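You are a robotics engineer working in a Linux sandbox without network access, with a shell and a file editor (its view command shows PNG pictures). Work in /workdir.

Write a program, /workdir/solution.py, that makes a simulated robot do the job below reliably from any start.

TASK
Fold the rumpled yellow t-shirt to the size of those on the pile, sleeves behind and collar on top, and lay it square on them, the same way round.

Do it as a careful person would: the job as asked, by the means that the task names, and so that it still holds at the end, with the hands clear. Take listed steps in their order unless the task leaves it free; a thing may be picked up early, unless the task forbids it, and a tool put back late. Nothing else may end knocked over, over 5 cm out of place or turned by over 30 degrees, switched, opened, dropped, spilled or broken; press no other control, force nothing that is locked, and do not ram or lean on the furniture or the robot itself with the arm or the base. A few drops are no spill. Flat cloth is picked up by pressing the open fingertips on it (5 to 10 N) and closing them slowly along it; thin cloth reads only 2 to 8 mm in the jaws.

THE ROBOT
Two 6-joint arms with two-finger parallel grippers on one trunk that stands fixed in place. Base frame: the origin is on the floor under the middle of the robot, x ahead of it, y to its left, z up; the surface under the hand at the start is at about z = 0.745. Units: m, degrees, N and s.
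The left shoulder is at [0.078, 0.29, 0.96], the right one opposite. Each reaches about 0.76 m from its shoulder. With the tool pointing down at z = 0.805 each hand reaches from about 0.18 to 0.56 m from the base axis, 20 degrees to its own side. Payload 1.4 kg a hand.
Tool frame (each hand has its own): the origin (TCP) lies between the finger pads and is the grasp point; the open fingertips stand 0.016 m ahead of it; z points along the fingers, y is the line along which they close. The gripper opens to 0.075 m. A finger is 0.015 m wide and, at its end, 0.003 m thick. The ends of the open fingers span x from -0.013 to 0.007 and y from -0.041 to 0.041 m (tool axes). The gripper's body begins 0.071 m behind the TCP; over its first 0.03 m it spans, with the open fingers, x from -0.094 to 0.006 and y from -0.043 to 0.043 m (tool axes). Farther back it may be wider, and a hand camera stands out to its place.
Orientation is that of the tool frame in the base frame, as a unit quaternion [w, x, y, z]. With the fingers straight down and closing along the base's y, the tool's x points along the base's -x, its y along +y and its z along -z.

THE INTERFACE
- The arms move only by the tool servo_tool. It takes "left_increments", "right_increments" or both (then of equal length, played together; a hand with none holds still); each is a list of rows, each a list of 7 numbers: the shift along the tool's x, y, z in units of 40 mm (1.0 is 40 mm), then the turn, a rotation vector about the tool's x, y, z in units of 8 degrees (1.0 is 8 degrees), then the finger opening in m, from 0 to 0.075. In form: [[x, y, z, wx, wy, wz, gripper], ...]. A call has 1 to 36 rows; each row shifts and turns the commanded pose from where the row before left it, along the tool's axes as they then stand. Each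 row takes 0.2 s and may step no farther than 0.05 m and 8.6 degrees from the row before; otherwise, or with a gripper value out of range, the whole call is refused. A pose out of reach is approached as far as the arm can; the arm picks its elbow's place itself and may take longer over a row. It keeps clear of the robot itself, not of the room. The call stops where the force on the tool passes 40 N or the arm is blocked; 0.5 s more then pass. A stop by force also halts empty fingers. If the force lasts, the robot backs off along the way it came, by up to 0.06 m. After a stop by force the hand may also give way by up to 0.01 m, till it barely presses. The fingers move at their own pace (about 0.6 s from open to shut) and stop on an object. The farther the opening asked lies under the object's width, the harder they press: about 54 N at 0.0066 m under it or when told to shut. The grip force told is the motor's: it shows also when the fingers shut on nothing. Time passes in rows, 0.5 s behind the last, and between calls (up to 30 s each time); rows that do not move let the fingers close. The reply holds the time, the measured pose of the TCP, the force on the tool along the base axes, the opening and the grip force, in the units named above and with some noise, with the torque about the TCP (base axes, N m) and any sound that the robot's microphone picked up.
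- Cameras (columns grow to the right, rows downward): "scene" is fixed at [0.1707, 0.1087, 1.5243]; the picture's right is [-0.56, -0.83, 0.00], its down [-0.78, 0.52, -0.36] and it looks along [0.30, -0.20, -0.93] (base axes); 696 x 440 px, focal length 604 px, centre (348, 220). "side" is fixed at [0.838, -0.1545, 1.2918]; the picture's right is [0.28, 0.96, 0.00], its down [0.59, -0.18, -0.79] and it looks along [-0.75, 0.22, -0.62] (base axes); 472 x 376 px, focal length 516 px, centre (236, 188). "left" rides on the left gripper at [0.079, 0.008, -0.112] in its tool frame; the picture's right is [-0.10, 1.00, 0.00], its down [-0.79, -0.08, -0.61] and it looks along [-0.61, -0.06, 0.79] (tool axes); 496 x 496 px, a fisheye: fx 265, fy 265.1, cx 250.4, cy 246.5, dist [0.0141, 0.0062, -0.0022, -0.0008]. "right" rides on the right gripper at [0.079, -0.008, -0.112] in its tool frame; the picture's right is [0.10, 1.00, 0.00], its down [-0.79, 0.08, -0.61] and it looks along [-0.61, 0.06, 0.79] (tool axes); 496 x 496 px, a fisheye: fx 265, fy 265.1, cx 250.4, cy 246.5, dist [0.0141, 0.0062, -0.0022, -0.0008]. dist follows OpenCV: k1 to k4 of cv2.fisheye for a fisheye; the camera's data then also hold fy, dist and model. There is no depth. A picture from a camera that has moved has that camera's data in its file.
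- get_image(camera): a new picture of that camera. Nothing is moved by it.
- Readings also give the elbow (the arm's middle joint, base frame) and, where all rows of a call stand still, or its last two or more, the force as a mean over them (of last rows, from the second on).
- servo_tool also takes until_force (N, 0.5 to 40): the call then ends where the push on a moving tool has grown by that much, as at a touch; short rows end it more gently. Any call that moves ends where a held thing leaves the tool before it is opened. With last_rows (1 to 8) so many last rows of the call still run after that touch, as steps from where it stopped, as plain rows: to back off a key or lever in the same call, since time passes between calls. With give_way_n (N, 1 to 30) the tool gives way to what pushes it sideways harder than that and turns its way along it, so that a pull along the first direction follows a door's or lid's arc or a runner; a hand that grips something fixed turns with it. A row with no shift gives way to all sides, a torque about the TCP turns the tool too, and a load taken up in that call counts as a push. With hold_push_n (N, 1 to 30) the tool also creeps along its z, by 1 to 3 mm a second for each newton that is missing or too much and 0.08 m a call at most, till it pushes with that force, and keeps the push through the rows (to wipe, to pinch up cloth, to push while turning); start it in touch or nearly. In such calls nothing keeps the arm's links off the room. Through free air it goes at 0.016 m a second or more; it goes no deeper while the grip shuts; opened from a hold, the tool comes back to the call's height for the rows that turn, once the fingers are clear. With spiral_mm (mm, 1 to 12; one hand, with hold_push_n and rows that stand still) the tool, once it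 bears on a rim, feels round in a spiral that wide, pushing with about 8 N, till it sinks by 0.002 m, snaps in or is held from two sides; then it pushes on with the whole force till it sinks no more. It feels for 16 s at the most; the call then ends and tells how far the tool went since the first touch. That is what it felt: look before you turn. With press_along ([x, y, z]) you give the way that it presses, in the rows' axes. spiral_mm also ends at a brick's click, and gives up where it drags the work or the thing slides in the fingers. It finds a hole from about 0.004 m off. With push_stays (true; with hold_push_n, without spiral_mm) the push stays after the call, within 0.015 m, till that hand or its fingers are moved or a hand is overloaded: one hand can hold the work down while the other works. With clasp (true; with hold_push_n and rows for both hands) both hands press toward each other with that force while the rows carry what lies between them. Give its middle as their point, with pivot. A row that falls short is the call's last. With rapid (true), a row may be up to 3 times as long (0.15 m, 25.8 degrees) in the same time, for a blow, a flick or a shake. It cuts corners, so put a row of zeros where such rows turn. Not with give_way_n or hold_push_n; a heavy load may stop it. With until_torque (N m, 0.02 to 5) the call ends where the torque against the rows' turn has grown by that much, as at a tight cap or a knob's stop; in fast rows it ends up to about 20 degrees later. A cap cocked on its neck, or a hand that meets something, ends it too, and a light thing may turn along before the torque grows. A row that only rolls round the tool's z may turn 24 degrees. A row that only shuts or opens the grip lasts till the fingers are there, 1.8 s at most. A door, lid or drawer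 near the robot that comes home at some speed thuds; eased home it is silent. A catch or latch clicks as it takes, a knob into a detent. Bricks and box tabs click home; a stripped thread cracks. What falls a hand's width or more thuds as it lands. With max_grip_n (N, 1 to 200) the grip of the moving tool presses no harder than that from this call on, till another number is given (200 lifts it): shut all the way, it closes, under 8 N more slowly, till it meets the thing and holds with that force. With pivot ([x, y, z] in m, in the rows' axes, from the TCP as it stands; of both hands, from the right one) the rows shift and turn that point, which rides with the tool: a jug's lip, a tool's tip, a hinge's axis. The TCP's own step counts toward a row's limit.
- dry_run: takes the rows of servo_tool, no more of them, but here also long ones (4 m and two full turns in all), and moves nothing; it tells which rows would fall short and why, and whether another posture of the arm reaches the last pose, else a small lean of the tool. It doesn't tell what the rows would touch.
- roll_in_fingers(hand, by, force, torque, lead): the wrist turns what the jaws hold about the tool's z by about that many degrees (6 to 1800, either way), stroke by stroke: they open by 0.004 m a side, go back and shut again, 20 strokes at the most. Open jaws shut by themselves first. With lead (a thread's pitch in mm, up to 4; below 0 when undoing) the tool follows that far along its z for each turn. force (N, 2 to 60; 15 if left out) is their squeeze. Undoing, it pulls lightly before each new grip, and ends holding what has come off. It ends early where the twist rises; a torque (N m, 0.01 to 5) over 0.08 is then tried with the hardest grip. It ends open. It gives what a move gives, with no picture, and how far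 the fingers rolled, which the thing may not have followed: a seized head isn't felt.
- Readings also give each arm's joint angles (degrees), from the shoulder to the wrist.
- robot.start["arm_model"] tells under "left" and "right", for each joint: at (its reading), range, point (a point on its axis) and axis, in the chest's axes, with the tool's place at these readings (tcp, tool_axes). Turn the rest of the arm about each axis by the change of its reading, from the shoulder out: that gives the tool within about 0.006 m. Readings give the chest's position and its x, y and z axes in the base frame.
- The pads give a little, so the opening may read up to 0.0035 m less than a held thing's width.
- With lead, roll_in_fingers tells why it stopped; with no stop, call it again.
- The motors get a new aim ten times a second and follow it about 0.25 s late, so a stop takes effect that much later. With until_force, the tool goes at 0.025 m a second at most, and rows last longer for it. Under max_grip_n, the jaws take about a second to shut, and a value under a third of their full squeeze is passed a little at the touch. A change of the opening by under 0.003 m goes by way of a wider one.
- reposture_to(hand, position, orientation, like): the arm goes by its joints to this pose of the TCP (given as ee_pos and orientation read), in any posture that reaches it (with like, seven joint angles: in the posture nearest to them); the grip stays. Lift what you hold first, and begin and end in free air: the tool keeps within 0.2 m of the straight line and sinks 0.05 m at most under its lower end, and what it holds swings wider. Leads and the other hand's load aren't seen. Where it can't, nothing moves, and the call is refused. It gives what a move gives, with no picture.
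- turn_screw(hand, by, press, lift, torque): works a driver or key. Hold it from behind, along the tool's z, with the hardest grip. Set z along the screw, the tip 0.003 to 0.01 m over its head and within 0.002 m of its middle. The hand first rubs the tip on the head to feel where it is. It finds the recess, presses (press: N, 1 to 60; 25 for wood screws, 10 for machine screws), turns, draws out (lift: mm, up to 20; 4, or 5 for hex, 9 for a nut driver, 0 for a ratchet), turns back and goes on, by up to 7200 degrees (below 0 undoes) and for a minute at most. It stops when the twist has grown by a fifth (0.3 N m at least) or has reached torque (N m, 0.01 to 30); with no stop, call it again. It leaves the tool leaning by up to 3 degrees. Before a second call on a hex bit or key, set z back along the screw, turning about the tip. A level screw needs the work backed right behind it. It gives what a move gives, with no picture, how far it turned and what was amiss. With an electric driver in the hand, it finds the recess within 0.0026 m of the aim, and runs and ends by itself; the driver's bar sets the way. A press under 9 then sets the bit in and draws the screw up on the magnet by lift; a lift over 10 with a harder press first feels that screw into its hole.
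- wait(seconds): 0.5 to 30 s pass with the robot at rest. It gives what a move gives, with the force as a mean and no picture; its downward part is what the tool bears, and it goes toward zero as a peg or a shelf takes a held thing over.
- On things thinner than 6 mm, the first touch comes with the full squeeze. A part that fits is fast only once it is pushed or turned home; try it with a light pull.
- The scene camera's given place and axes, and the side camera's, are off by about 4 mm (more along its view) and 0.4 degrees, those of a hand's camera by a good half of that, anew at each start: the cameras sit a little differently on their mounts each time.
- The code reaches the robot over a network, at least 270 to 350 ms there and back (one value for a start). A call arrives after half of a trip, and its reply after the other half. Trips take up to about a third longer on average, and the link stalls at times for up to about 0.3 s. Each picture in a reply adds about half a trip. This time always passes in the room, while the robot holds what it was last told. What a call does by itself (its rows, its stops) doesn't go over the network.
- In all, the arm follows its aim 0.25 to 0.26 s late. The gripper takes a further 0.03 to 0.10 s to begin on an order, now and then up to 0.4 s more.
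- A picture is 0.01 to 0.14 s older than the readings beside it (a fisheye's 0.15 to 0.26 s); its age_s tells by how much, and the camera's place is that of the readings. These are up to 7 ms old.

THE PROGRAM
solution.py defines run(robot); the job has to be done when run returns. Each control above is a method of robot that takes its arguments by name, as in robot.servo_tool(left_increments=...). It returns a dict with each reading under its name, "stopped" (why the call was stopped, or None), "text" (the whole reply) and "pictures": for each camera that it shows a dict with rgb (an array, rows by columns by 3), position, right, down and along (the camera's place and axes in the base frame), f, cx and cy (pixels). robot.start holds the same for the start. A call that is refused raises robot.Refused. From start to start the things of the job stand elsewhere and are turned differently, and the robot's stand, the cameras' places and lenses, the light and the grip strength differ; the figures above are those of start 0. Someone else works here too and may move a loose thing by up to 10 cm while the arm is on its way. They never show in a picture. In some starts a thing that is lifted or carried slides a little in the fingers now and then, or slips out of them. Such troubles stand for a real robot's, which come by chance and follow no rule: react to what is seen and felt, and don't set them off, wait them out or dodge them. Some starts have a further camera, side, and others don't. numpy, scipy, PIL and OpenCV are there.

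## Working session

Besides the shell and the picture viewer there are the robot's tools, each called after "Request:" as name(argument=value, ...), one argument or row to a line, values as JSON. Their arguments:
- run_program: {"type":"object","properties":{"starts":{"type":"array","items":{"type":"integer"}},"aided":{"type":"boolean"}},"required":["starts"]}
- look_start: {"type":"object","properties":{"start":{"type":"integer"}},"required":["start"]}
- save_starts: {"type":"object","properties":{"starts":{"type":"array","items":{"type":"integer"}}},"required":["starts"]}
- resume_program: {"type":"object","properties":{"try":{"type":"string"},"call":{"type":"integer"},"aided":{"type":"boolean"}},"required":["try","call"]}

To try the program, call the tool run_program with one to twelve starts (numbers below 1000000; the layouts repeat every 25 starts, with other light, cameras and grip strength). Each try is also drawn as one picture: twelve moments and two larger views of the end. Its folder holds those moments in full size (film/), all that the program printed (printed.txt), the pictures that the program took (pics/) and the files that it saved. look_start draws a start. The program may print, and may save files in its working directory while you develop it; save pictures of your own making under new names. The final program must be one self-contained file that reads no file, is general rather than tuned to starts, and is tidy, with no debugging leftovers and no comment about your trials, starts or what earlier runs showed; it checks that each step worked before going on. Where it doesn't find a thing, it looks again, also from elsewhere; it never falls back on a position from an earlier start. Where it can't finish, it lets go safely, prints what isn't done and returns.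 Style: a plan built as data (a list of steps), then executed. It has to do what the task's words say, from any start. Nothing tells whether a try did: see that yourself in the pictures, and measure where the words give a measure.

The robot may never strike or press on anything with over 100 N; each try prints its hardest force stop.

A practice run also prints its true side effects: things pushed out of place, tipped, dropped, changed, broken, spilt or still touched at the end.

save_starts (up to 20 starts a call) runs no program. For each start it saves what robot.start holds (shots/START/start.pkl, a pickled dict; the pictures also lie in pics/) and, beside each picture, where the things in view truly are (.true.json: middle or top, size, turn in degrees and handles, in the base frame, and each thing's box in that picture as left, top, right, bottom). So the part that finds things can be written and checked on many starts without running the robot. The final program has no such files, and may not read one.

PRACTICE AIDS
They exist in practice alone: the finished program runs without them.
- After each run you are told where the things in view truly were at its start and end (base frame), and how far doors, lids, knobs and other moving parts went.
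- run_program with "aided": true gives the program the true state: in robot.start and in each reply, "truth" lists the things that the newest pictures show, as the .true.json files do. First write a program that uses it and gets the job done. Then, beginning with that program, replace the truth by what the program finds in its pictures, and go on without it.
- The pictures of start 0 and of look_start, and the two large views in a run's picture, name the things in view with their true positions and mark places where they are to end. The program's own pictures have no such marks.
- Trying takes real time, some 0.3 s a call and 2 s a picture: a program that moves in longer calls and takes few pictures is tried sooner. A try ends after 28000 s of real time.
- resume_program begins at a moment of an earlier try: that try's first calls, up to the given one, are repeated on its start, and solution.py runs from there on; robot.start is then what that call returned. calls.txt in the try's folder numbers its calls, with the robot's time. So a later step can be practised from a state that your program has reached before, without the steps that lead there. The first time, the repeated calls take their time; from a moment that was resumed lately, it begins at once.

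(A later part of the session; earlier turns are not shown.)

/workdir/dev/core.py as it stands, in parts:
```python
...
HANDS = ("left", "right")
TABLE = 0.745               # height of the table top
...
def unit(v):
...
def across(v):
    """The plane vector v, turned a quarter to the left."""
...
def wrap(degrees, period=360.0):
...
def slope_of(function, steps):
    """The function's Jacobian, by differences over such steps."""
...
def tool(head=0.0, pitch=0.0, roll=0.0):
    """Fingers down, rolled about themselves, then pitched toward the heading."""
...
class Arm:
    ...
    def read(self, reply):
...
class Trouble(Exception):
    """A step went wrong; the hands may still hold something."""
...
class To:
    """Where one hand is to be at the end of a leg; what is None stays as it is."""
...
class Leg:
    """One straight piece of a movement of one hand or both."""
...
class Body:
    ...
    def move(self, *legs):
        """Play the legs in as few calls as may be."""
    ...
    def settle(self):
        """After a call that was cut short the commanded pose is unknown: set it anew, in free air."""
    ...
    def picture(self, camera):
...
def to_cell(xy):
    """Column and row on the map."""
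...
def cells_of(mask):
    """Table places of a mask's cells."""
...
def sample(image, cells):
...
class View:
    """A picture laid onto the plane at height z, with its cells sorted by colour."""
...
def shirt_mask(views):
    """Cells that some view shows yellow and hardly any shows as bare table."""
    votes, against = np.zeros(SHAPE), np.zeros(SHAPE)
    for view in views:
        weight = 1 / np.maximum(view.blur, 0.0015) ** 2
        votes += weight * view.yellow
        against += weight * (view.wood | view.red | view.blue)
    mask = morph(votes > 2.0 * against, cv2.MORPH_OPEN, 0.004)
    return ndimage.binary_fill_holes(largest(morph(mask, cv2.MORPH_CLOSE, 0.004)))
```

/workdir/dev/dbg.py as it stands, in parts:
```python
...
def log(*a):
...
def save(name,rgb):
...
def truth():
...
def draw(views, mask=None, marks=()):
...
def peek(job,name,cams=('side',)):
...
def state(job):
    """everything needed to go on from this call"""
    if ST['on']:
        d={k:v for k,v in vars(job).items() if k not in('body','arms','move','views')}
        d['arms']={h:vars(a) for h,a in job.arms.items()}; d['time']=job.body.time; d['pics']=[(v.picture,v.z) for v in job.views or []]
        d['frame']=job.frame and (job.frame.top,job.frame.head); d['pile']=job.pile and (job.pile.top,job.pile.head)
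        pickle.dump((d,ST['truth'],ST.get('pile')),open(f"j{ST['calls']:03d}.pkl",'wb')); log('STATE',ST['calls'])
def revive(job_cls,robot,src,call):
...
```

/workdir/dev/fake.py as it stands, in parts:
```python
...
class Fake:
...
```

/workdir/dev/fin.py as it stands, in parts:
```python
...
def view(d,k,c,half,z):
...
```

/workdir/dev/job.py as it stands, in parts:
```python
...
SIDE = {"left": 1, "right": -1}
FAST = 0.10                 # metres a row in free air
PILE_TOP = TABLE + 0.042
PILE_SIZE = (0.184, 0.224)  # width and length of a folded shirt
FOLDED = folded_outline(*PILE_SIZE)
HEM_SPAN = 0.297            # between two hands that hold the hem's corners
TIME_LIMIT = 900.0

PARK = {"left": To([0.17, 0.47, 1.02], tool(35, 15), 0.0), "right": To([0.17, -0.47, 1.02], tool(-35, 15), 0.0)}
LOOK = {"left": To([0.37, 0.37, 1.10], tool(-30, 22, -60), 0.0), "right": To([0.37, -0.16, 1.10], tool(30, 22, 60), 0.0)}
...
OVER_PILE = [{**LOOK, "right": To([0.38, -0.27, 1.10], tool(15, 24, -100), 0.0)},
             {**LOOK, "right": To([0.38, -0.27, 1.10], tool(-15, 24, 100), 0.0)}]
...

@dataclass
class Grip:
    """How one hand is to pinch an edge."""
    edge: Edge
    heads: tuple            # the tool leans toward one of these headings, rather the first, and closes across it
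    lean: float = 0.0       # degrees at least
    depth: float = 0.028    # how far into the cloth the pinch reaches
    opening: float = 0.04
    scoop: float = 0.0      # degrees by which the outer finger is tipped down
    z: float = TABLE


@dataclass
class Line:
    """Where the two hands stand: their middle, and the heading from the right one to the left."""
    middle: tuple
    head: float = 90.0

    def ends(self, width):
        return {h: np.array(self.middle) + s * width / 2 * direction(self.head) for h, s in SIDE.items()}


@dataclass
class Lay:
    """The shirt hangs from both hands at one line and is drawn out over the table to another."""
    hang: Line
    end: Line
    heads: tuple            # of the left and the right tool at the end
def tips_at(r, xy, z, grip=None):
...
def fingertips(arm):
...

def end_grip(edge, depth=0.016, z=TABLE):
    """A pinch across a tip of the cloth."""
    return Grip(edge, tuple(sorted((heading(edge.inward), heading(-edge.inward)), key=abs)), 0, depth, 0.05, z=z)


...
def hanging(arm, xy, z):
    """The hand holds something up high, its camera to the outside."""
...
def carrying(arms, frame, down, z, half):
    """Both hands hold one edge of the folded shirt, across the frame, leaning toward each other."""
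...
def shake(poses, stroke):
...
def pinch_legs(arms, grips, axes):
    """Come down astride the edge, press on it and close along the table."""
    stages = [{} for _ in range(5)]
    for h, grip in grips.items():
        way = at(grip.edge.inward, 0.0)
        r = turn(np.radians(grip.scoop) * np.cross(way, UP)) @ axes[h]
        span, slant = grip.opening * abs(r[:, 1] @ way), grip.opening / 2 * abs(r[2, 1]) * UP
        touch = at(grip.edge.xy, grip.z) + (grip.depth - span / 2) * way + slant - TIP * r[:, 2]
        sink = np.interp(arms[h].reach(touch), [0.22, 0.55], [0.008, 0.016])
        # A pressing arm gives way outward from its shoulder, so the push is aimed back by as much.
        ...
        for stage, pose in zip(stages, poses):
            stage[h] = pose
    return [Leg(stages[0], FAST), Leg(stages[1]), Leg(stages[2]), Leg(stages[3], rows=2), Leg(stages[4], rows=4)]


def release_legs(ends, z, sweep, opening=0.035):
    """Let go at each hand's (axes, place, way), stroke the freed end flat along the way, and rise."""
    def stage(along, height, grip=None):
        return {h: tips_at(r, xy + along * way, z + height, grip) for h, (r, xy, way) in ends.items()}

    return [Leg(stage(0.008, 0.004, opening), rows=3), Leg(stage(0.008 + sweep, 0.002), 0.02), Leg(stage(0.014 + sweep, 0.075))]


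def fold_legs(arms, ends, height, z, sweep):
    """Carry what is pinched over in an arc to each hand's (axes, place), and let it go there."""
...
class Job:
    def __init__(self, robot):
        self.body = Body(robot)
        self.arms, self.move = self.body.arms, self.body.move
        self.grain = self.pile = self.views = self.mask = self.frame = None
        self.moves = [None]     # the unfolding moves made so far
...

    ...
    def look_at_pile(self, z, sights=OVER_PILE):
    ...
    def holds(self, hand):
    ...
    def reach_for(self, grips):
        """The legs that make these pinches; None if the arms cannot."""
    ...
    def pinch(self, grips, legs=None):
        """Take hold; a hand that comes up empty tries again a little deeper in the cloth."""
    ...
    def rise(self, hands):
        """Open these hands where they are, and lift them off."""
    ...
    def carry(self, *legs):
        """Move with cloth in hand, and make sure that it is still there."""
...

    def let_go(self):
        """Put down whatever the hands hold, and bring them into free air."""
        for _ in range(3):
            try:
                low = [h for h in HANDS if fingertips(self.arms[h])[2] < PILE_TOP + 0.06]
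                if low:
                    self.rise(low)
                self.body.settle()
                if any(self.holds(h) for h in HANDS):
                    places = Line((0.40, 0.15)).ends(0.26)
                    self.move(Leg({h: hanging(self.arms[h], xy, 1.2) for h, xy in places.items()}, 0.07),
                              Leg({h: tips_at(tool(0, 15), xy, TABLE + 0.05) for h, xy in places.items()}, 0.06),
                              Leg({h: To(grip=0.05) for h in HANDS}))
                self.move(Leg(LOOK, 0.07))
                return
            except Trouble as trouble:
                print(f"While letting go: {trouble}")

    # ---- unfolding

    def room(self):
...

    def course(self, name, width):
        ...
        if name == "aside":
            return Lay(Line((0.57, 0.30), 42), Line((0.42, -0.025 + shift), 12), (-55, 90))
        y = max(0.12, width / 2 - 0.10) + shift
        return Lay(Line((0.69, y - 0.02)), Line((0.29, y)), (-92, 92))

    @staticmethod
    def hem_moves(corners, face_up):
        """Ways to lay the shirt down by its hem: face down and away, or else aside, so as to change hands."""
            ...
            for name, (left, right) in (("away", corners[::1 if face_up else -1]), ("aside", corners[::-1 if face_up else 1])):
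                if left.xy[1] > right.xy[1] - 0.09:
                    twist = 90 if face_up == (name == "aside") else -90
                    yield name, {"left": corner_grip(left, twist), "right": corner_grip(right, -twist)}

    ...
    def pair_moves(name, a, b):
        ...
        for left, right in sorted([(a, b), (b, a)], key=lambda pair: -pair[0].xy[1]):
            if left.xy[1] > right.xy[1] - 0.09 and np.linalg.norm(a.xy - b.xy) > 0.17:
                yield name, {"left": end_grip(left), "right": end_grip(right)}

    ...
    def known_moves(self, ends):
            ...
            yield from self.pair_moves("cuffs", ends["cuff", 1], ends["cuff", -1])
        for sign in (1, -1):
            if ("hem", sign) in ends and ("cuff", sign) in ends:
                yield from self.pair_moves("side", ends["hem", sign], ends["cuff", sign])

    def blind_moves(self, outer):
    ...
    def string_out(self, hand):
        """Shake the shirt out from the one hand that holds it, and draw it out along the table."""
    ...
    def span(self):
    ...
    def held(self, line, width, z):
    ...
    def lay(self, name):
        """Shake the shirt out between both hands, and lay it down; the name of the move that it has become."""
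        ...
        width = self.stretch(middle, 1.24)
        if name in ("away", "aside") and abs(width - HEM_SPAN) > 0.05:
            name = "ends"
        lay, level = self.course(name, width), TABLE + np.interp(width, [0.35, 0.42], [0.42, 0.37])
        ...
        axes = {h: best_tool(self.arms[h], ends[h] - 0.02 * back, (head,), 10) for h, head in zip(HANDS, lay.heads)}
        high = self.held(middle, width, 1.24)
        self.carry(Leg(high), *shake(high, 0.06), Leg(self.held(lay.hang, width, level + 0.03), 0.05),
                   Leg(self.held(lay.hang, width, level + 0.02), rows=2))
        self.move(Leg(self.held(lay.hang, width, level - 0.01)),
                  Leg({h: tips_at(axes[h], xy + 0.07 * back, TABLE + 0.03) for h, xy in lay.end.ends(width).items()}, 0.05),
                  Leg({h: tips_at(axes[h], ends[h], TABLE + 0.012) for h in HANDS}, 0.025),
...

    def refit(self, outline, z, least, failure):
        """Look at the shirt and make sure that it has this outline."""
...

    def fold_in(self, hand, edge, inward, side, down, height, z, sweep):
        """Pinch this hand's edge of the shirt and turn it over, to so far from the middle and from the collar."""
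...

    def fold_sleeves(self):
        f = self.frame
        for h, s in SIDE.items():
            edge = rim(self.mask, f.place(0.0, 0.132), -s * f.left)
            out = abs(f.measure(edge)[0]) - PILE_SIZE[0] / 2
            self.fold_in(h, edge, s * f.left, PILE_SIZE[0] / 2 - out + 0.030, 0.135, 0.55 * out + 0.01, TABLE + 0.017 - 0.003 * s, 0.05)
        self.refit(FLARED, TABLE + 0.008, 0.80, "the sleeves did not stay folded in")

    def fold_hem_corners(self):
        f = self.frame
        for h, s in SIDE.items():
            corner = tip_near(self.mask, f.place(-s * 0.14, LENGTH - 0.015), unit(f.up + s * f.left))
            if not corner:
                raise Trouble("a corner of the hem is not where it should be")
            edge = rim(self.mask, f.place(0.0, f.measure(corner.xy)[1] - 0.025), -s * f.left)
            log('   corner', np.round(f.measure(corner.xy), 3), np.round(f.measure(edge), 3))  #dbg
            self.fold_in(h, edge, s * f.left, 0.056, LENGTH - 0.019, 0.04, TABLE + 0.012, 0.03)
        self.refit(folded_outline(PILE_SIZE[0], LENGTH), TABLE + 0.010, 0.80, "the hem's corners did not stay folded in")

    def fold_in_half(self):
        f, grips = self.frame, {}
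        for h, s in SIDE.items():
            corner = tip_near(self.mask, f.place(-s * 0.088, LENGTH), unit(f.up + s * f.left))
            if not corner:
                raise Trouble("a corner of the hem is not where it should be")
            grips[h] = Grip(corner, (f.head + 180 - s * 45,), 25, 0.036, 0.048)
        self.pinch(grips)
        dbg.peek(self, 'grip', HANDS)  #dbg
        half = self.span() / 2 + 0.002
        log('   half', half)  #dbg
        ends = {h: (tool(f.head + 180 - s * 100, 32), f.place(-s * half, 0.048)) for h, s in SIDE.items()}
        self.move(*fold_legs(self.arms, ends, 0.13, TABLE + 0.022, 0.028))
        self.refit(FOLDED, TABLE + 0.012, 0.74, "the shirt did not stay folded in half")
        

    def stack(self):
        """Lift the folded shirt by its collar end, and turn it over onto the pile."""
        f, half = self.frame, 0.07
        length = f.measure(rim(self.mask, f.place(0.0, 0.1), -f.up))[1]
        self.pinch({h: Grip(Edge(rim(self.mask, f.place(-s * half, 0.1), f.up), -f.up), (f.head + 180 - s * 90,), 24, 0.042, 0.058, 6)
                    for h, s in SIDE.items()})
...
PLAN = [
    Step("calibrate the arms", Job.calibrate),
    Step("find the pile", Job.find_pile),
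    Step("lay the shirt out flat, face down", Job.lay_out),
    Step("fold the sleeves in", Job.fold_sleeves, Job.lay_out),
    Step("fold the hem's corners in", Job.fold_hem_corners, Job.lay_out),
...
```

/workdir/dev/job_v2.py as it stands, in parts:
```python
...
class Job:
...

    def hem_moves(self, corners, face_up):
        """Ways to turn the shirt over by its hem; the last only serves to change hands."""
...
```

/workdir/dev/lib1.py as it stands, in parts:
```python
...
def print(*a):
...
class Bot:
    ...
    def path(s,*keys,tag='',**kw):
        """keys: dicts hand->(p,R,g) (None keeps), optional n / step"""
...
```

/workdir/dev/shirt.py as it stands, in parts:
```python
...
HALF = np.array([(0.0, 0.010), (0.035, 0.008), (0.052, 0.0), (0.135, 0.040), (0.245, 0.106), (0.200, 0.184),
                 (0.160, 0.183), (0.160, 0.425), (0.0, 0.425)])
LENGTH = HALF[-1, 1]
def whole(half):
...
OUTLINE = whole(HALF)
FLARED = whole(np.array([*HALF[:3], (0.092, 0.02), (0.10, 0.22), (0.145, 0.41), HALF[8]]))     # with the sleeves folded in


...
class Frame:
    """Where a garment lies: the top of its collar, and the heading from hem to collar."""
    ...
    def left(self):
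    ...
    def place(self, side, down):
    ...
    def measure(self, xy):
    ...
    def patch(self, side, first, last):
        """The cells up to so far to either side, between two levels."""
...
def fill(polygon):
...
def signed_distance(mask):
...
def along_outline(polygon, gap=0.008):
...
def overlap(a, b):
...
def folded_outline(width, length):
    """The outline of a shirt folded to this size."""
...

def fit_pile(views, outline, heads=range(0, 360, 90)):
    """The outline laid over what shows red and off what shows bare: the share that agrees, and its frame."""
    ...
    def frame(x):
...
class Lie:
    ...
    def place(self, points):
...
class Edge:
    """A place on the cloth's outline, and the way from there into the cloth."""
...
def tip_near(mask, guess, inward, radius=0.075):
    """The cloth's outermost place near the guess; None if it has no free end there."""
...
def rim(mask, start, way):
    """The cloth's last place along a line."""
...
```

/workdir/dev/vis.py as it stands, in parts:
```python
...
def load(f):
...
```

View /workdir/pics/v.jpg

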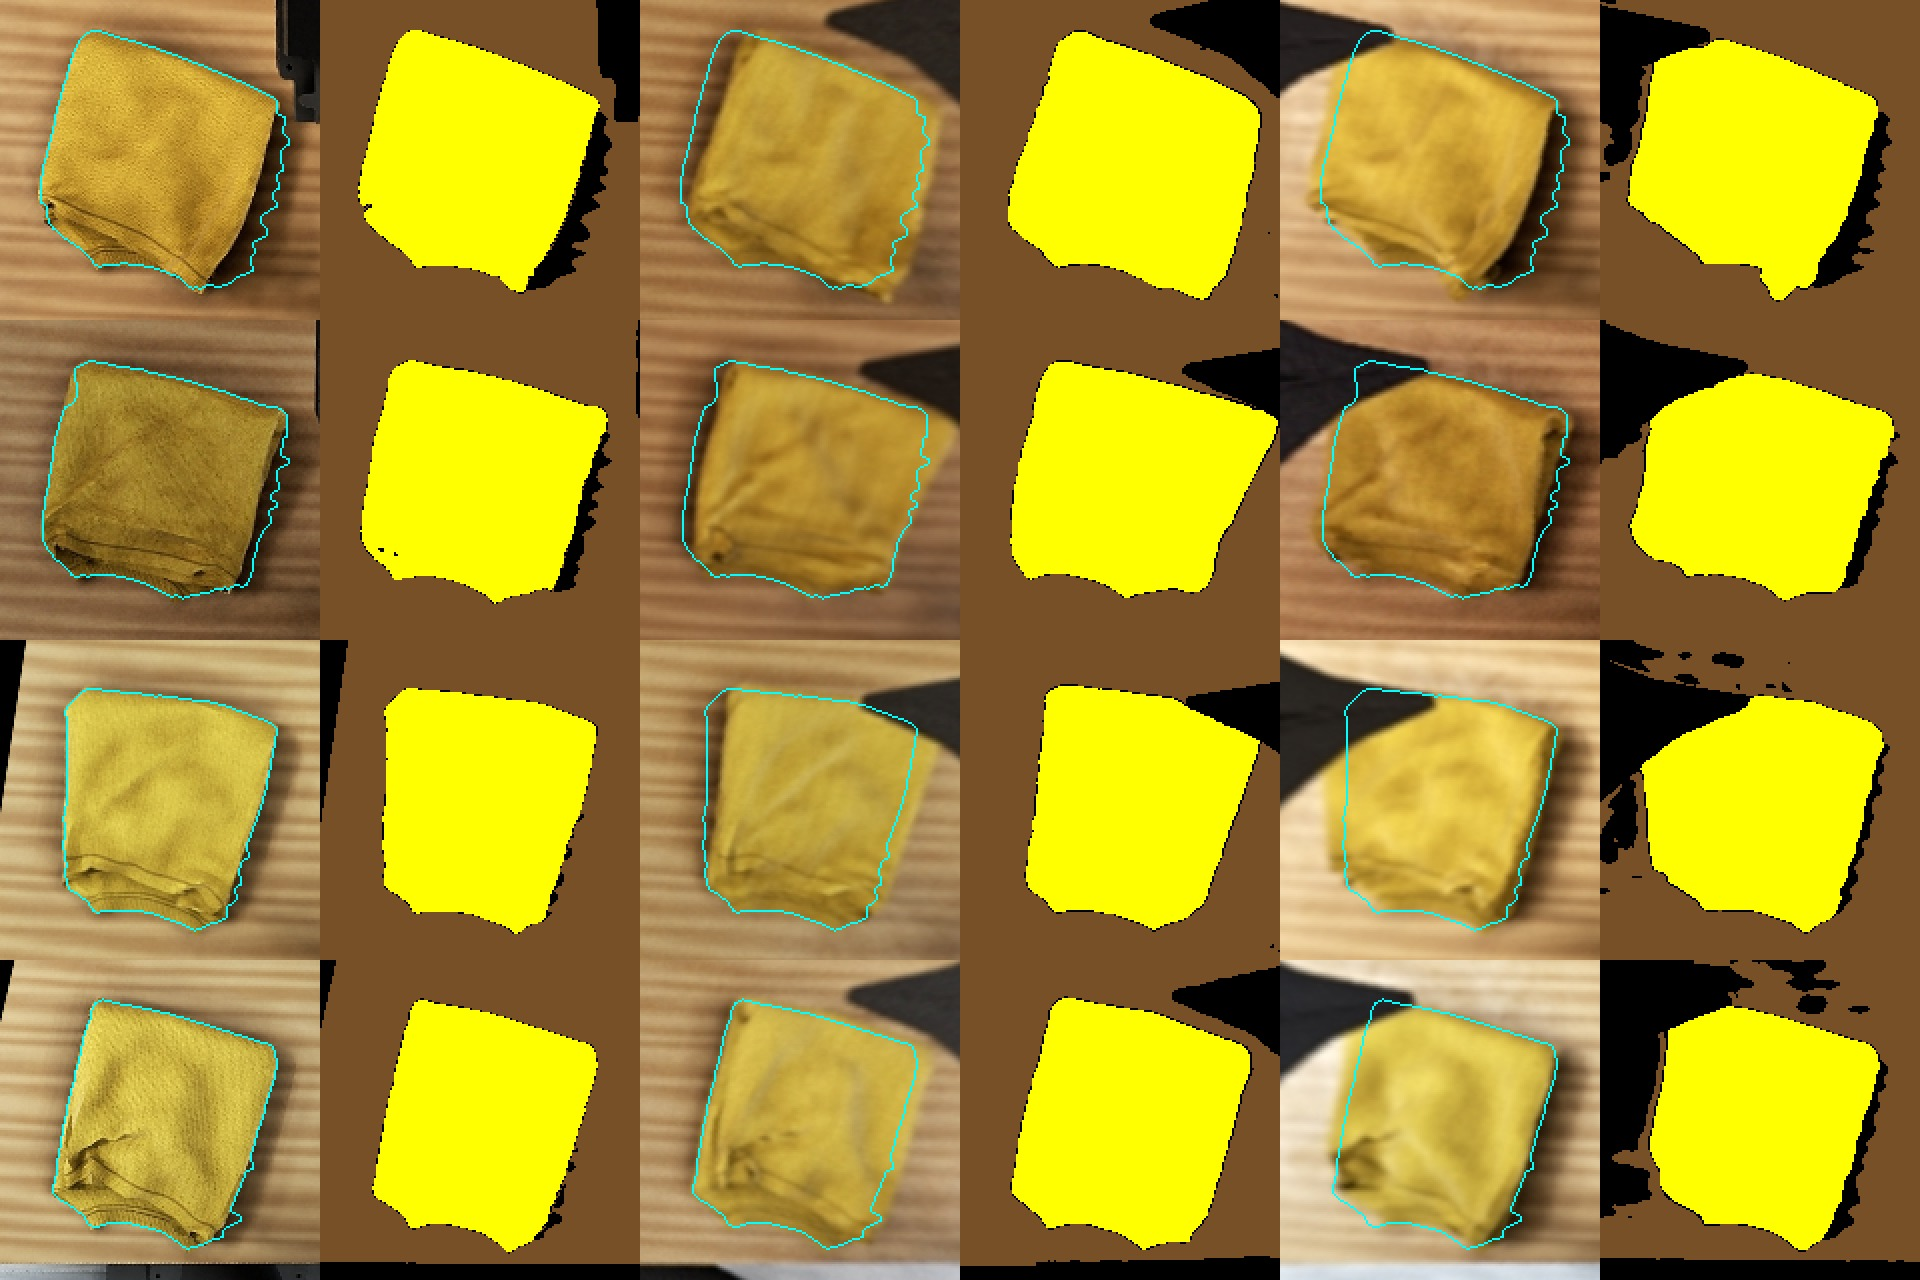

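```bash
cd /workdir; for d in runs/02[2-6]_*; do grep -B5 "passed its limit" $d/log.txt | grep -v "pic \|dry" | cut -c1-250 | sed "s|^|${d#runs/} |"; done; python3 - <<'E'
import re,glob,numpy as np
R=[]
for d in glob.glob('/workdir/runs/02[2-6]_*'):
    L=open(d+'/log.txt').read().split('\n'); ax={}
    for i,l in enumerate(L):
        m=re.match(r'   axes (\w+) \[(.*?)\] wanted.*got (-?\d+) (\d+)',l)
        if m: ax[m.group(1)[0]]=(int(m.group(3)),int(m.group(4)))
        if i and 'dry' in L[i-1] and L[i-1].endswith('ok'):
            for m in re.finditer(r'\| (\w) (\[.*?\]) e(\[.*?\]) F(\[.*?\]) w([\d.]+)',l):
                p=eval(m.group(2)); b=(0.06,0.3 if m.group(1)=='l' else -0.3)
                if p[2]<0.8: R.append((np.hypot(p[0]-b[0],p[1]-b[1]),ax[m.group(1)][1],eval(m.group(3))[2],eval(m.group(4))[2],float(m.group(5))))
R=np.array(R)
for lo,hi in ((0.1,0.22),(0.22,0.28),(0.28,0.34),(0.34,0.42),(0.42,0.5),(0.5,0.58),(0.58,0.7)):
    s=R[(R[:,0]>lo)&(R[:,0]<=hi)]
    if len(s): print(lo,hi,len(s),'ez',np.percentile(s[:,2],[0,50,100]),'Fz',np.percentile(s[:,3],[0,50,100]),'w',np.percentile(s[:,4],[0,50,100]))
E
```

```text
022_start60 #66 reposture left [ 0.  0. -0.]
022_start60 #67 [838s cpu18.4 t=153.1] n=2 | l [0.287, 0.356, 0.877] e[0, 0, 0] F[1, 1, 1] w56.2
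022_start60    axes left [0.296 0.367] wanted [-77. 103.] got -76 0
022_start60 #69 [845s cpu18.6 t=155.9] n=10 | l [0.299, 0.359, 0.762] e[7, 2, 8] F[0, -1, 1] w50.0
022_start60    TXT ['stopped in row 6 (left hand): the force on the tool passed its limit at 40 N (the readings are from after the stop); the commanded pose is now the measured one']
022_start60 --
022_start60 #71 reposture left [0. 0. 0.]
022_start60 #72 [859s cpu18.6 t=160.4] n=2 | l [0.294, 0.359, 0.878] e[0, 0, 0] F[-1, 0, 0] w56.2
022_start60    axes left [0.296 0.367] wanted [-77. 103.] got -76 0
022_start60 #74 [867s cpu18.7 t=163.2] n=10 | l [0.296, 0.359, 0.762] e[4, 2, 8] F[-1, 0, 1] w50.0
022_start60    TXT ['stopped in row 6 (left hand): the force on the tool passed its limit at 40 N (the readings are from after the stop); the commanded pose is now the measured one']
026_start75 #116 [1206s cpu30.8 t=246.8] n=2 | l [0.369, 0.373, 1.1] e[-1, 3, 0] F[0, -1, -2] w56.1 | r [0.374, -0.162, 1.101] e[4, -2, 1] F[0, -1, 2] w56.1
026_start75    axes left [0.321 0.424] wanted [ 81. -99.] got 81 0
026_start75    axes right [0.556 0.011] wanted [-62. 118.] got -28 46
026_start75 #118 [1215s cpu31.1 t=251.1] n=18 | l [0.322, 0.416, 0.772] e[9, 3, 20] F[-1, 0, -2] w44.4 | r [0.548, 0.006, 0.764] e[12, -5, 23] F[2, 3, -1] w50.6
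026_start75    TXT ['stopped in row 15 (right hand): the force on the tool passed its limit at 40 N (the readings are from after the stop); the commanded pose is now the measured one']
026_start75 --
026_start75 #122 [1228s cpu31.2 t=256.4] n=2 | l [0.323, 0.416, 0.891] e[0, 0, 0] F[-1, -1, 0] w56.1 | r [0.546, 0.003, 0.878] e[0, -2, -4] F[4, 4, 0] w55.9
026_start75    axes left [0.321 0.424] wanted [ 81. -99.] got 81 0
026_start75    axes right [0.556 0.011] wanted [-62. 118.] got -28 46
026_start75 #124 [1236s cpu31.4 t=259.1] n=10 | l [0.319, 0.415, 0.767] e[6, 1, 15] F[0, 0, 0] w37.2 | r [0.549, 0.008, 0.763] e[14, -3, 22] F[-4, -4, 0] w49.5
026_start75    TXT ['stopped in row 7 (right hand): the force on the tool passed its limit at 40 N (the readings are from after the stop); the commanded pose is now the measured one']
026_start84 MOVE? string {'left': [0.362, 0.248]}
026_start84 #32 [216s cpu12.6 t=57.9] n=2 | l [0.368, 0.37, 1.098] e[-2, 0, -2] F[-2, 0, -3] w56.0
026_start84    axes left [0.365 0.255] wanted [  66. -114.] got 68 0
026_start84 #34 [225s cpu12.7 t=62.2] n=18 | l [0.366, 0.264, 0.76] e[5, 0, 8] F[-2, 1, 1] w49.9
026_start84    TXT ['stopped in row 15 (left hand): the force on the tool passed its limit at 40 N (the readings are from after the stop); the commanded pose is now the measured one']
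026_start86 #145 [1464s cpu37.8 t=330.1] n=2 | l [0.372, 0.37, 1.104] e[2, 0, 4] F[1, 0, 1] w63.9 | r [0.378, -0.27, 1.102] e[-2, 0, 2] F[0, 0, 0] w63.9
026_start86    axes left [0.283 0.186] wanted [-107.] got -107 24
026_start86    axes right [0.246 0.051] wanted [73.] got 74 24
026_start86 #147 [1472s cpu38.1 t=333.7] n=14 | l [0.282, 0.194, 0.769] e[-2, 1, 17] F[0, 1, 1] w58.0 | r [0.235, 0.047, 0.77] e[-10, 13, 21] F[-1, 0, -1] w43.0
026_start86    TXT ['stopped in row 11 (left hand): the force on the tool passed its limit at 40 N (the readings are from after the stop); the commanded pose is now the measured one']
0.1 0.22 3 ez [ 8.  9. 10.] Fz [ 9. 13. 15.] w [2.5 3.7 3.8]
0.22 0.28 31 ez [ 6. 10. 17.] Fz [-1. 12. 19.] w [ 2.7  4.6 58. ]
0.28 0.34 32 ez [ 7.  11.5 20. ] Fz [-2.  8. 12.] w [ 1.4  4.6 49.9]
0.34 0.42 28 ez [10.  14.5 21. ] Fz [-1.  7. 10.] w [ 2.5  4.3 43. ]
0.42 0.5 44 ez [10. 17. 25.] Fz [ 1.   5.5 11. ] w [ 0.   4.  27.5]
0.5 0.58 37 ez [15. 20. 23.] Fz [-1.  5.  7.] w [ 1.9  3.2 50.6]
0.58 0.7 31 ez [20. 25. 32.] Fz [1. 3. 5.] w [1.9 3.4 5.3]
```

```bash
cd /workdir/dev; cp job.py job_v3.py; python3 - <<'E'
import re
def sub(f,a,b,n=1):
    s=open(f).read(); assert s.count(a)>=1,(f,a); open(f,'w').write(s.replace(a,b)) 
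sub('core.py',"against += weight * (view.wood | view.red | view.blue)","against += weight * (view.wood | view.brown | view.red | view.blue)")
J='job.py'
sub(J,"[0.22, 0.55], [0.008, 0.016])","[0.22, 0.55], [0.007, 0.014])")
sub(J,"Leg(stages[3], rows=2), Leg(stages[4], rows=4)]","Leg(stages[3], rows=3), Leg(stages[4], rows=4)]")
sub(J,'''def end_grip(''','''def uncrossed(arms, left, right):
    """Whether each hand, at its place, keeps well to its own side of the other arm."""
    places = {"left": left, "right": right}
    for h, other in (HANDS, HANDS[::-1]):
        along, offset = places[other] - arms[other].base, places[h] - arms[other].base
        if offset @ along < along @ along and SIDE[h] * offset @ across(unit(along)) < 0.115:
            return False
    return True


def end_grip(''')
sub(J,'''            return Lay(Line((0.57, 0.30), 42), Line((0.42, -0.025 + shift), 12), (-55, 90))
        y = max(0.12, width / 2 - 0.10) + shift
        return Lay(Line((0.69, y - 0.02)), Line((0.29, y)), (-92, 92))''','''            return Lay(Line((0.49, 0.25), 28), Line((0.42, 0.02), 2), (-55, 90))
        y = max(0.14, width / 2 - 0.10) + shift
        return Lay(Line((0.69, y - 0.03)), Line((0.29, y)), (-92, 92))''')
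sub(J,'''    @staticmethod
    def hem_moves(corners, face_up):''','''    def hem_moves(self, corners, face_up):''')
sub(J,'''                if left.xy[1] > right.xy[1] - 0.09:
                    twist''','''                if uncrossed(self.arms, left.xy, right.xy) and not name == self.moves[-1] == "aside":
                    twist''')
sub(J,'''    @staticmethod
    def pair_moves(name, a, b):''','''    def pair_moves(self, name, a, b):''')
sub(J,'''            if left.xy[1] > right.xy[1] - 0.09 and np.linalg.norm(a.xy - b.xy) > 0.17:''','''            if uncrossed(self.arms, left.xy, right.xy) and np.linalg.norm(a.xy - b.xy) > 0.17:''')
sub(J,'''        for sign in (1, -1):
            if ("hem", sign) in ends and ("cuff", sign) in ends:
                yield from self.pair_moves("side", ends["hem", sign], ends["cuff", sign])
''','''        sides = [(ends["hem", sign], ends["cuff", sign]) for sign in (1, -1) if ("hem", sign) in ends and ("cuff", sign) in ends]
        # Laid down by the right hand, the hem comes to lie where both hands can take it.
        for hand in HANDS[::-1]:
            for hem, cuff in sides:
                yield from (move for move in self.pair_moves("side", hem, cuff) if move[1][hand].edge is hem)
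''')
open('/tmp/x','w')
E
python3 t11.py; python3 - <<'E'
import sys; sys.path.insert(0,'/workdir/dev')
from job import *
import dbg
ST['verbose']=False
for a in ('84:102','84:112','86:130','86:140','77:98','80:96'):
    s,k=a.split(':'); j=dbg.revive(Job,None,f'026_start{s}',int(k))
    for z in (0.757,0.765):
        m=shirt_mask([View(v.picture,z) for v in j.views]); side,down=j.frame.measure(cells_of(m))
        print(a,z,'len',np.ptp(down).round(3),[round(float(np.ptp(side[abs(down-d)<0.004])),3) for d in np.arange(0.05,down.max()-0.01,0.04)])
E
```

```text
0.0 away 0.297 ok 45 {'left': (23, 19, 26), 'right': (42, 18, 14)}
0.0 away 0.26 ok 44 {'left': (23, 19, 26), 'right': (38, 18, 15)}
0.0 away 0.34 ok 45 {'left': (23, 19, 30), 'right': (40, 18, 13)}
0.0 aside 0.297 ok 40 {'left': (23, 19, 16), 'right': (73, 18, 13)}
0.0 aside 0.34 ok 40 {'left': (23, 19, 18), 'right': (76, 18, 14)}
0.0 ends 0.2 ok 41 {'left': (58, 19, 9), 'right': (23, 24, 12)}
0.0 ends 0.3 ok 41 {'left': (60, 19, 9), 'right': (39, 18, 12)}
0.0 ends 0.4 ok 41 {'left': (65, 19, 9), 'right': (54, 18, 12)}
0.0 ends 0.5 ok 40 {'left': (66, 18, 9), 'right': (60, 18, 12)}
0.03 away 0.297 ok 45 {'left': (23, 19, 29), 'right': (39, 18, 16)}
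0.03 away 0.26 ok 45 {'left': (23, 19, 25), 'right': (42, 18, 16)}
0.03 away 0.34 ok 46 {'left': (23, 19, 30), 'right': (40, 18, 15)}
0.03 aside 0.297 ok 40 {'left': (23, 19, 16), 'right': (73, 18, 13)}
0.03 aside 0.34 ok 40 {'left': (23, 19, 18), 'right': (76, 18, 14)}
0.03 ends 0.2 ok 41 {'left': (60, 19, 9), 'right': (23, 24, 12)}
0.03 ends 0.3 ok 41 {'left': (61, 19, 9), 'right': (30, 20, 12)}
0.03 ends 0.4 ok 41 {'left': (65, 19, 9), 'right': (50, 18, 12)}
0.03 ends 0.5 ok 41 {'left': (65, 18, 9), 'right': (57, 18, 12)}
84:102 0.757 len 0.435 [0.177, 0.19, 0.196, 0.198, 0.204, 0.207, 0.204, 0.202, 0.198, 0.201]
84:102 0.765 len 0.426 [0.175, 0.188, 0.193, 0.196, 0.202, 0.205, 0.201, 0.198, 0.197, 0.201]
84:112 0.757 len 0.217 [0.203, 0.21, 0.213, 0.216, 0.217]
84:112 0.765 len 0.212 [0.202, 0.21, 0.211, 0.213, 0.213]
86:130 0.757 len 0.441 [0.171, 0.179, 0.182, 0.185, 0.187, 0.195, 0.188, 0.197, 0.185, 0.17]
86:130 0.765 len 0.433 [0.174, 0.178, 0.183, 0.184, 0.188, 0.193, 0.187, 0.197, 0.186, 0.171]
86:140 0.757 len 0.227 [0.197, 0.209, 0.213, 0.212, 0.199]
86:140 0.765 len 0.223 [0.198, 0.206, 0.211, 0.21, 0.196]
77:98 0.757 len 0.234 [0.171, 0.185, 0.195, 0.201, 0.203]
77:98 0.765 len 0.231 [0.171, 0.182, 0.192, 0.205, 0.201]
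80:96 0.757 len 0.227 [0.178, 0.188, 0.191, 0.194, 0.194]
80:96 0.765 len 0.225 [0.175, 0.186, 0.19, 0.192, 0.192]
```

```bash
cd /workdir/dev; python3 - <<'E'
def sub(f,a,b):
    s=open(f).read(); assert s.count(a)==1,(f,a,s.count(a)); open(f,'w').write(s.replace(a,b))
def between(f,a,b,new):
    s=open(f).read(); i=s.index(a); k=s.index(b,i); open(f,'w').write(s[:i]+new+s[k:])
S='shirt.py'; J='job.py'
sub(S,'''FLARED = whole(np.array([*HALF[:3], (0.092, 0.02), (0.10, 0.22), (0.145, 0.41), HALF[8]]))     # with the sleeves folded in
''','')
sub(S,'''def fit_pile(''','''@dataclass
class Package:
    """A folded shirt as measured."""
    frame: Frame
    width: float
    length: float
    share: float        # of the area that it has in common with a neat outline of that size
    jut: float          # how far anything sticks out of that size


def fit_package(mask, guess, size):
    """Measure a folded shirt that lies about so and has about this size."""
    distance, points = signed_distance(mask), along_outline(folded_outline(*size)) / size

    def misfit(x):
        return sample(distance, to_cell(Frame(x[:2], x[2]).place(*(points * x[3:]).T)))

    top = cells_of(mask).mean(0) + size[1] / 2 * guess.up
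    x = least_squares(misfit, np.r_[top, guess.head, size], slope_of(misfit, [0.002, 0.002, 0.5, 0.002, 0.002]),
                      loss="soft_l1", f_scale=0.004, x_scale=[1, 1, 250, 1, 1], max_nfev=30).x
    frame, (width, length) = Frame(x[:2], wrap(x[2])), x[3:]
    side, down = frame.measure(cells_of(mask))
    jut = max(abs(side).max() - width / 2, -down.min(), down.max() - length)
    return Package(frame, width, length, overlap(mask, fill(frame.place(*folded_outline(width, length).T))), jut)


def fit_pile(''')
sub(J,'''def release_legs(ends, z, sweep, opening=0.035):
    """Let go at each hand's (axes, place, way), stroke the freed end flat along the way, and rise."""
    def stage(along, height, grip=None):
        return {h: tips_at(r, xy + along * way, z + height, grip) for h, (r, xy, way) in ends.items()}

    return [Leg(stage(0.008, 0.004, opening), rows=3), Leg(stage(0.008 + sweep, 0.002), 0.02), Leg(stage(0.014 + sweep, 0.075))]
''','''def release_legs(ends, z, sweep, opening=0.035, lead=0.008):
    """Let go at each hand's (axes, place, way), stroke the freed end flat along the way, and rise."""
    def stage(along, height, grip=None):
        return {h: tips_at(r, xy + (lead + along) * way, z + height, grip) for h, (r, xy, way) in ends.items()}

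    return [Leg(stage(0.0, 0.004, opening), rows=3), Leg(stage(sweep, 0.002), 0.02), Leg(stage(sweep + 0.006, 0.075))]
''')
sub(J,'''        if name in ("away", "aside") and abs(width - HEM_SPAN) > 0.05:
''','''        if width < 0.23:
            self.move(Leg({"right": To(grip=0.05)}, rows=2))
            return self.string_out("left")
        if name in ("away", "aside") and abs(width - HEM_SPAN) > 0.05:
''')
between(J,'''        self.carry(Leg(high), *shake(high, 0.06), Leg(self.held(lay.hang''','''                  Leg({h: tips_at(axes[h], xy + 0.07 * back''','''        self.carry(Leg(high), *shake(high, 0.06), Leg(self.held(lay.hang, width, level + clear), 0.05), Leg({}, rows=2))
        if name == "away": dbg.peek(self, 'hung', ('scene', 'side'))  #dbg
        self.move(Leg(self.held(replace(lay.hang, middle=lay.hang.middle - 0.015 * back), width, level - 0.01)),
''')
sub(J,'''        high = self.held(middle, width, 1.24)
''','''        high, clear = self.held(middle, width, 1.24), 0.09 if name == "away" else 0.025
''')
between(J,'    def let_go(self):','    # ---- unfolding','''    def let_go(self):
        """Put down whatever the hands hold, and bring them into free air: together, or else one by one."""
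        for hands in (HANDS, HANDS[:1], HANDS[1:], HANDS[:1], HANDS):
            try:
                low = [h for h in hands if fingertips(self.arms[h])[2] < PILE_TOP + 0.06]
                if low:
                    self.rise(low)
                self.body.settle()
                if any(self.holds(h) for h in hands):
                    places = Line((0.40, 0.15)).ends(0.26)
                    self.move(Leg({h: hanging(self.arms[h], places[h], 1.2) for h in hands}, 0.07),
                              Leg({h: tips_at(tool(0, 15), places[h], TABLE + 0.05) for h in hands}, 0.06),
                              Leg({h: To(grip=0.05) for h in hands}))
                self.move(Leg({h: LOOK[h] for h in hands}, 0.07))
                if hands == HANDS:
                    return
            except Trouble as trouble:
                print(f"While letting go: {trouble}")

''')
between(J,'    def refit(self, outline','    def fold_in(self','''    def measure(self, size, z, least, failure):
        """Look at the shirt, and make sure that it lies folded to about this size."""
        self.survey(z)
        package = fit_package(self.mask, self.frame, size)
        log('   PKG', package)  #dbg
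        if package.share < least or max(abs(package.width - size[0]), abs(package.length - size[1])) > 0.04:
            raise Trouble(failure)
        self.frame = package.frame
        return package

''')
between(J,'    def fold_sleeves(self):','@dataclass\nclass Step','''    def fold_sleeves(self):
        f = self.frame
        for h, s in SIDE.items():
            edge = rim(self.mask, f.place(0.0, 0.132), -s * f.left)
            out = abs(f.measure(edge)[0]) - PILE_SIZE[0] / 2
            log('   sleeve', round(out + PILE_SIZE[0] / 2, 3))  #dbg
            self.fold_in(h, edge, s * f.left, PILE_SIZE[0] / 2 - out + 0.019, 0.135, 0.55 * out + 0.01, TABLE + 0.017 - 0.003 * s, 0.05)
        self.survey(TABLE + 0.012)
        chest = f.patch(0.3, -0.05, 0.21)
        share = overlap(self.mask & chest, fill(f.place(*FOLDED.T)) & chest)
        log('   chest', round(share, 3))  #dbg
        if share < 0.8:
            raise Trouble("the sleeves did not stay folded in")

    def hem_corner(self, hand, side):
        f, s = self.frame, SIDE[hand]
        corner = tip_near(self.mask, f.place(-s * side, LENGTH - 0.005), unit(f.up + s * f.left))
        if not corner:
            raise Trouble("a corner of the hem is not where it should be")
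        return corner

    def fold_hem_corners(self):
        f = self.frame
        for attempt in range(2):
            edges = {h: rim(self.mask, f.place(0.0, f.measure(self.hem_corner(h, 0.12).xy)[1] - 0.025), -s * f.left)
                     for h, s in SIDE.items()}
            log('   corner', {h: np.round(f.measure(e), 3) for h, e in edges.items()})  #dbg
            wide = [h for h in HANDS if abs(f.measure(edges[h])[0]) > 0.106 + 0.004 * attempt]
            for h in wide:
                side = np.interp(abs(f.measure(edges[h])[0]), [0.10, 0.135], [0.085, 0.046])
                self.fold_in(h, edges[h], SIDE[h] * f.left, side, LENGTH - 0.019, 0.04, TABLE + 0.012, 0.03)
            if wide:
                self.survey(TABLE + 0.014)
        strip = fit_package(self.mask, f, (PILE_SIZE[0], LENGTH))
        log('   PKG', strip)  #dbg
        if strip.share < 0.85:
            raise Trouble("the hem's corners did not stay folded in")
        self.frame = strip.frame

    def fold_in_half(self):
        f = self.frame
        self.pinch({h: Grip(self.hem_corner(h, 0.088), (f.head + 180 - s * 45,), 25, 0.036, 0.048) for h, s in SIDE.items()})
        half = self.span() / 2 + 0.002
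        log('   half', half)  #dbg
        ends = {h: (tool(f.head + 180 - s * 100, 32), f.place(-s * half, 0.048 + ST.get('short', 0.026))) for h, s in SIDE.items()}
        self.move(*fold_legs(self.arms, ends, 0.125, TABLE + 0.024, 0.028))
        self.package = self.measure(PILE_SIZE, TABLE + 0.018, 0.8, "the shirt did not stay folded in half")

    def collar_grips(self):
        f = self.frame
        return {h: Grip(Edge(rim(self.mask, f.place(-s * HOLD, 0.1), f.up), -f.up), (f.head + 180 - s * 90,), 24, ST.get('depth', 0.064), 0.075, 5)
                for h, s in SIDE.items()}

    def slide_out(self):
        """Press on the folded shirt, and slide it a little way from the trunk."""
        f = self.frame

        def over(down, z):
            return {h: tips_at(tool(f.head + 180 - s * 90, 24), f.place(-s * HOLD, down), z, 0.05) for h, s in SIDE.items()}

        self.move(Leg(over(0.14, TABLE + 0.10), FAST), Leg(over(0.14, TABLE + 0.002), 0.025), Leg(over(0.19, TABLE + 0.002), 0.015),
                  Leg(over(0.19, TABLE + 0.10)))
        self.package = self.measure(PILE_SIZE, TABLE + 0.018, 0.8, "the shirt came undone in sliding")

    def stack(self):
        """Lift the folded shirt by its collar end, and turn it over onto the pile."""
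        legs = self.reach_for(self.collar_grips())
        if not legs:
            self.slide_out()
        self.pinch(self.collar_grips(), legs)
        dbg.peek(self, 'grip', HANDS)  #dbg
        length = self.package.length
        turned = Frame(self.frame.place(0.0, length), wrap(self.frame.head + 180))

        def over(frame, down, z):
            return carrying(self.arms, frame, down, z, HOLD + 0.002)

        self.carry(Leg(over(turned, length - 0.08, 0.86)), Leg(over(turned, 0.07, 0.96)), Leg(over(turned, 0.07, 1.05)))
        dbg.peek(self, 'hang', ('side', 'left'))  #dbg
        g, last = self.pile, ST.get('last', 0.058)
        self.carry(Leg(over(g, 0.17, 1.05)), Leg(over(g, 0.235, 1.02), 0.02), Leg({}, rows=2))
        end = over(g, last, PILE_TOP + 0.018)
        legs = release_legs({h: (end[h].r, g.place(s * (HOLD + 0.002), last), g.up) for h, s in SIDE.items()},
                            PILE_TOP + ST.get('sweepz', 0.012), 0.05, 0.045, 0.027)
        self.carry(Leg(over(g, 0.235, PILE_TOP + 0.17), 0.02), Leg(over(g, last + 0.04, PILE_TOP + 0.052), 0.025), Leg(end, 0.02))
        dbg.peek(self, 'down', ('side', 'right'))  #dbg
        self.move(legs[0])  #dbg
        dbg.peek(self, 'open', ('side', 'right')); legs = legs[1:]  #dbg
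        self.move(*legs)

    def check(self):
        """Measure the shirt against the pile."""
        views = self.look_at_pile(PILE_TOP + 0.016)
        mask = shirt_mask(views)
        save('end', dbg.draw(views, mask, self.pile.place(*FOLDED.T))); save('end_right', views[0].picture['rgb']); dbg.truth()  #dbg
        self.move(Leg(PARK, FAST))
        dbg.peek(self, 'end', ('scene', 'side'))  #dbg
        side, down = self.pile.measure(cells_of(mask))
        log('END', np.percentile(side, [0.3, 99.7]).round(3), np.percentile(down, [0.3, 99.7]).round(3), fit_package(mask, self.pile, PILE_SIZE), self.pile)  #dbg


''')
sub(J,"TIME_LIMIT = 900.0","HOLD = 0.068                # from the middle of the folded shirt to each hand that carries it\nTIME_LIMIT = 900.0")
sub(J,"self.mask = self.frame = None","self.mask = self.frame = self.package = None")
sub('dbg.py',"not in('body','arms','move','views')","not in('body','arms','move','views','package')")
E
cat > /workdir/solution.py <<'E'
import sys,os
sys.path.insert(0,'/workdir/dev')
import job,dbg
def run(robot):
    dbg.ST.update(once=True)
    job.TIME_LIMIT=330
    job.run(robot)
E
cat > ft.py <<'E'
import sys
from fake import *
import dbg,pickle,job,time
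from job import *
import glob
seq=[pickle.load(open(f,'rb'))[0]['pics'] for f in sorted(glob.glob('/workdir/runs/026_start84/j*.pkl'))]
f=Fake(34)
def survey(self,z=TABLE+0.003):
    self.move(Leg(LOOK,FAST),Leg({},rows=2))
    ps=seq.pop(0) if len(seq)>1 else seq[0]; self.views=[View(p,z) for p,_ in ps]; self.mask=shirt_mask(self.views)
def find_pile(self): self.pile=Frame(np.array([0.545,-0.29]),-5.0)
def check(self): self.move(Leg(OVER_PILE[0],FAST),Leg(OVER_PILE[1],FAST),Leg(PARK,FAST)); self.slide_out()
Job.survey=survey
for s in PLAN:
    if s.do==Job.find_pile: s.do=find_pile
    if s.do==Job.check: s.do=check
dbg.peek=lambda *a:None
ST['once']=True
run(f,None,1)
E
python3 ft.py 2>&1 | grep -v "^#.* dry\|^#.*n=" | cut -c1-220 | tail -60; python3 t11.py | grep -v ' ok '
```

```text
   TXT ['']
   TXT ['']
   TXT ['']
   flat 0.924 0.985 0.96 0.141 Frame(top=array([0.23211552, 0.16540093]), head=np.float64(163.31891779768847)) 0
STEP fold the sleeves in 105.1
   sleeve 0.179
   TXT ['']
   axes left [0.406 0.285] wanted [-17.] got -18 0
   TXT ['']
   axes left [0.36  0.121] wanted [-17.] got -19 0
   TXT ['']
   sleeve 0.226
   TXT ['']
   axes right [ 0.298 -0.076] wanted [-17.] got -17 0
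   TXT ['']
   axes right [0.377 0.178] wanted [-17.] got -8 45
   TXT ['']
   TXT ['']
   chest 0.905
STEP fold the hem's corners in 128.9
   corner {'left': array([-0.153,  0.373]), 'right': array([0.133, 0.408])}
   TXT ['']
   axes left [0.63  0.192] wanted [-17.] got -19 27
   TXT ['']
   axes left [0.626 0.064] wanted [-17.] got -19 34
   TXT ['']
   TXT ['']
   axes right [ 0.589 -0.066] wanted [-17.] got -16 32
   TXT ['']
   axes right [0.616 0.031] wanted [-17.] got -1 46
   TXT ['']
   TXT ['']
   corner {'left': array([-0.11 ,  0.404]), 'right': array([0.091, 0.412])}
   PKG Package(frame=Frame(top=array([0.23248178, 0.14533866]), head=np.float64(167.34845186667695)), width=np.float64(0.19832567980622368), length=np.float64(0.4310340125645262), share=np.float64(0.954204868059757), jut
STEP fold the hem up to the collar 150.9
   TXT ['']
   axes left [0.658 0.135] wanted [-58.] got -55 43
   axes right [ 0.619 -0.025] wanted [32.] got 34 36
   TXT ['']
   half 0.08347847179121747
   TXT ['']
   TXT ['']
   PKG Package(frame=Frame(top=array([0.24635733, 0.1493088 ]), head=np.float64(165.5689085843356)), width=np.float64(0.20869923379146307), length=np.float64(0.21104058930141423), share=np.float64(0.9587894397939472), ju
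STEP look at the pile again 163.8
STEP turn the shirt over onto the pile 163.8
   TXT ['']
   axes left [0.296 0.207] wanted [-104.] got -106 24
   axes right [0.268 0.074] wanted [76.] got 77 24
   TXT ['']
   TXT ['']
   TXT ['']
   TXT ['']
   TXT ['']
   TXT ['']
STEP check the result 183.1
   TXT ['']
   TXT ['']
   TXT ['']
   PKG Package(frame=Frame(top=array([0.2455381 , 0.14845656]), head=np.float64(166.02735505124753)), width=np.float64(0.20818873096667376), length=np.float64(0.21185311253503722), share=np.float64(0.956979405034325), ju
The shirt lies folded on the pile.
```

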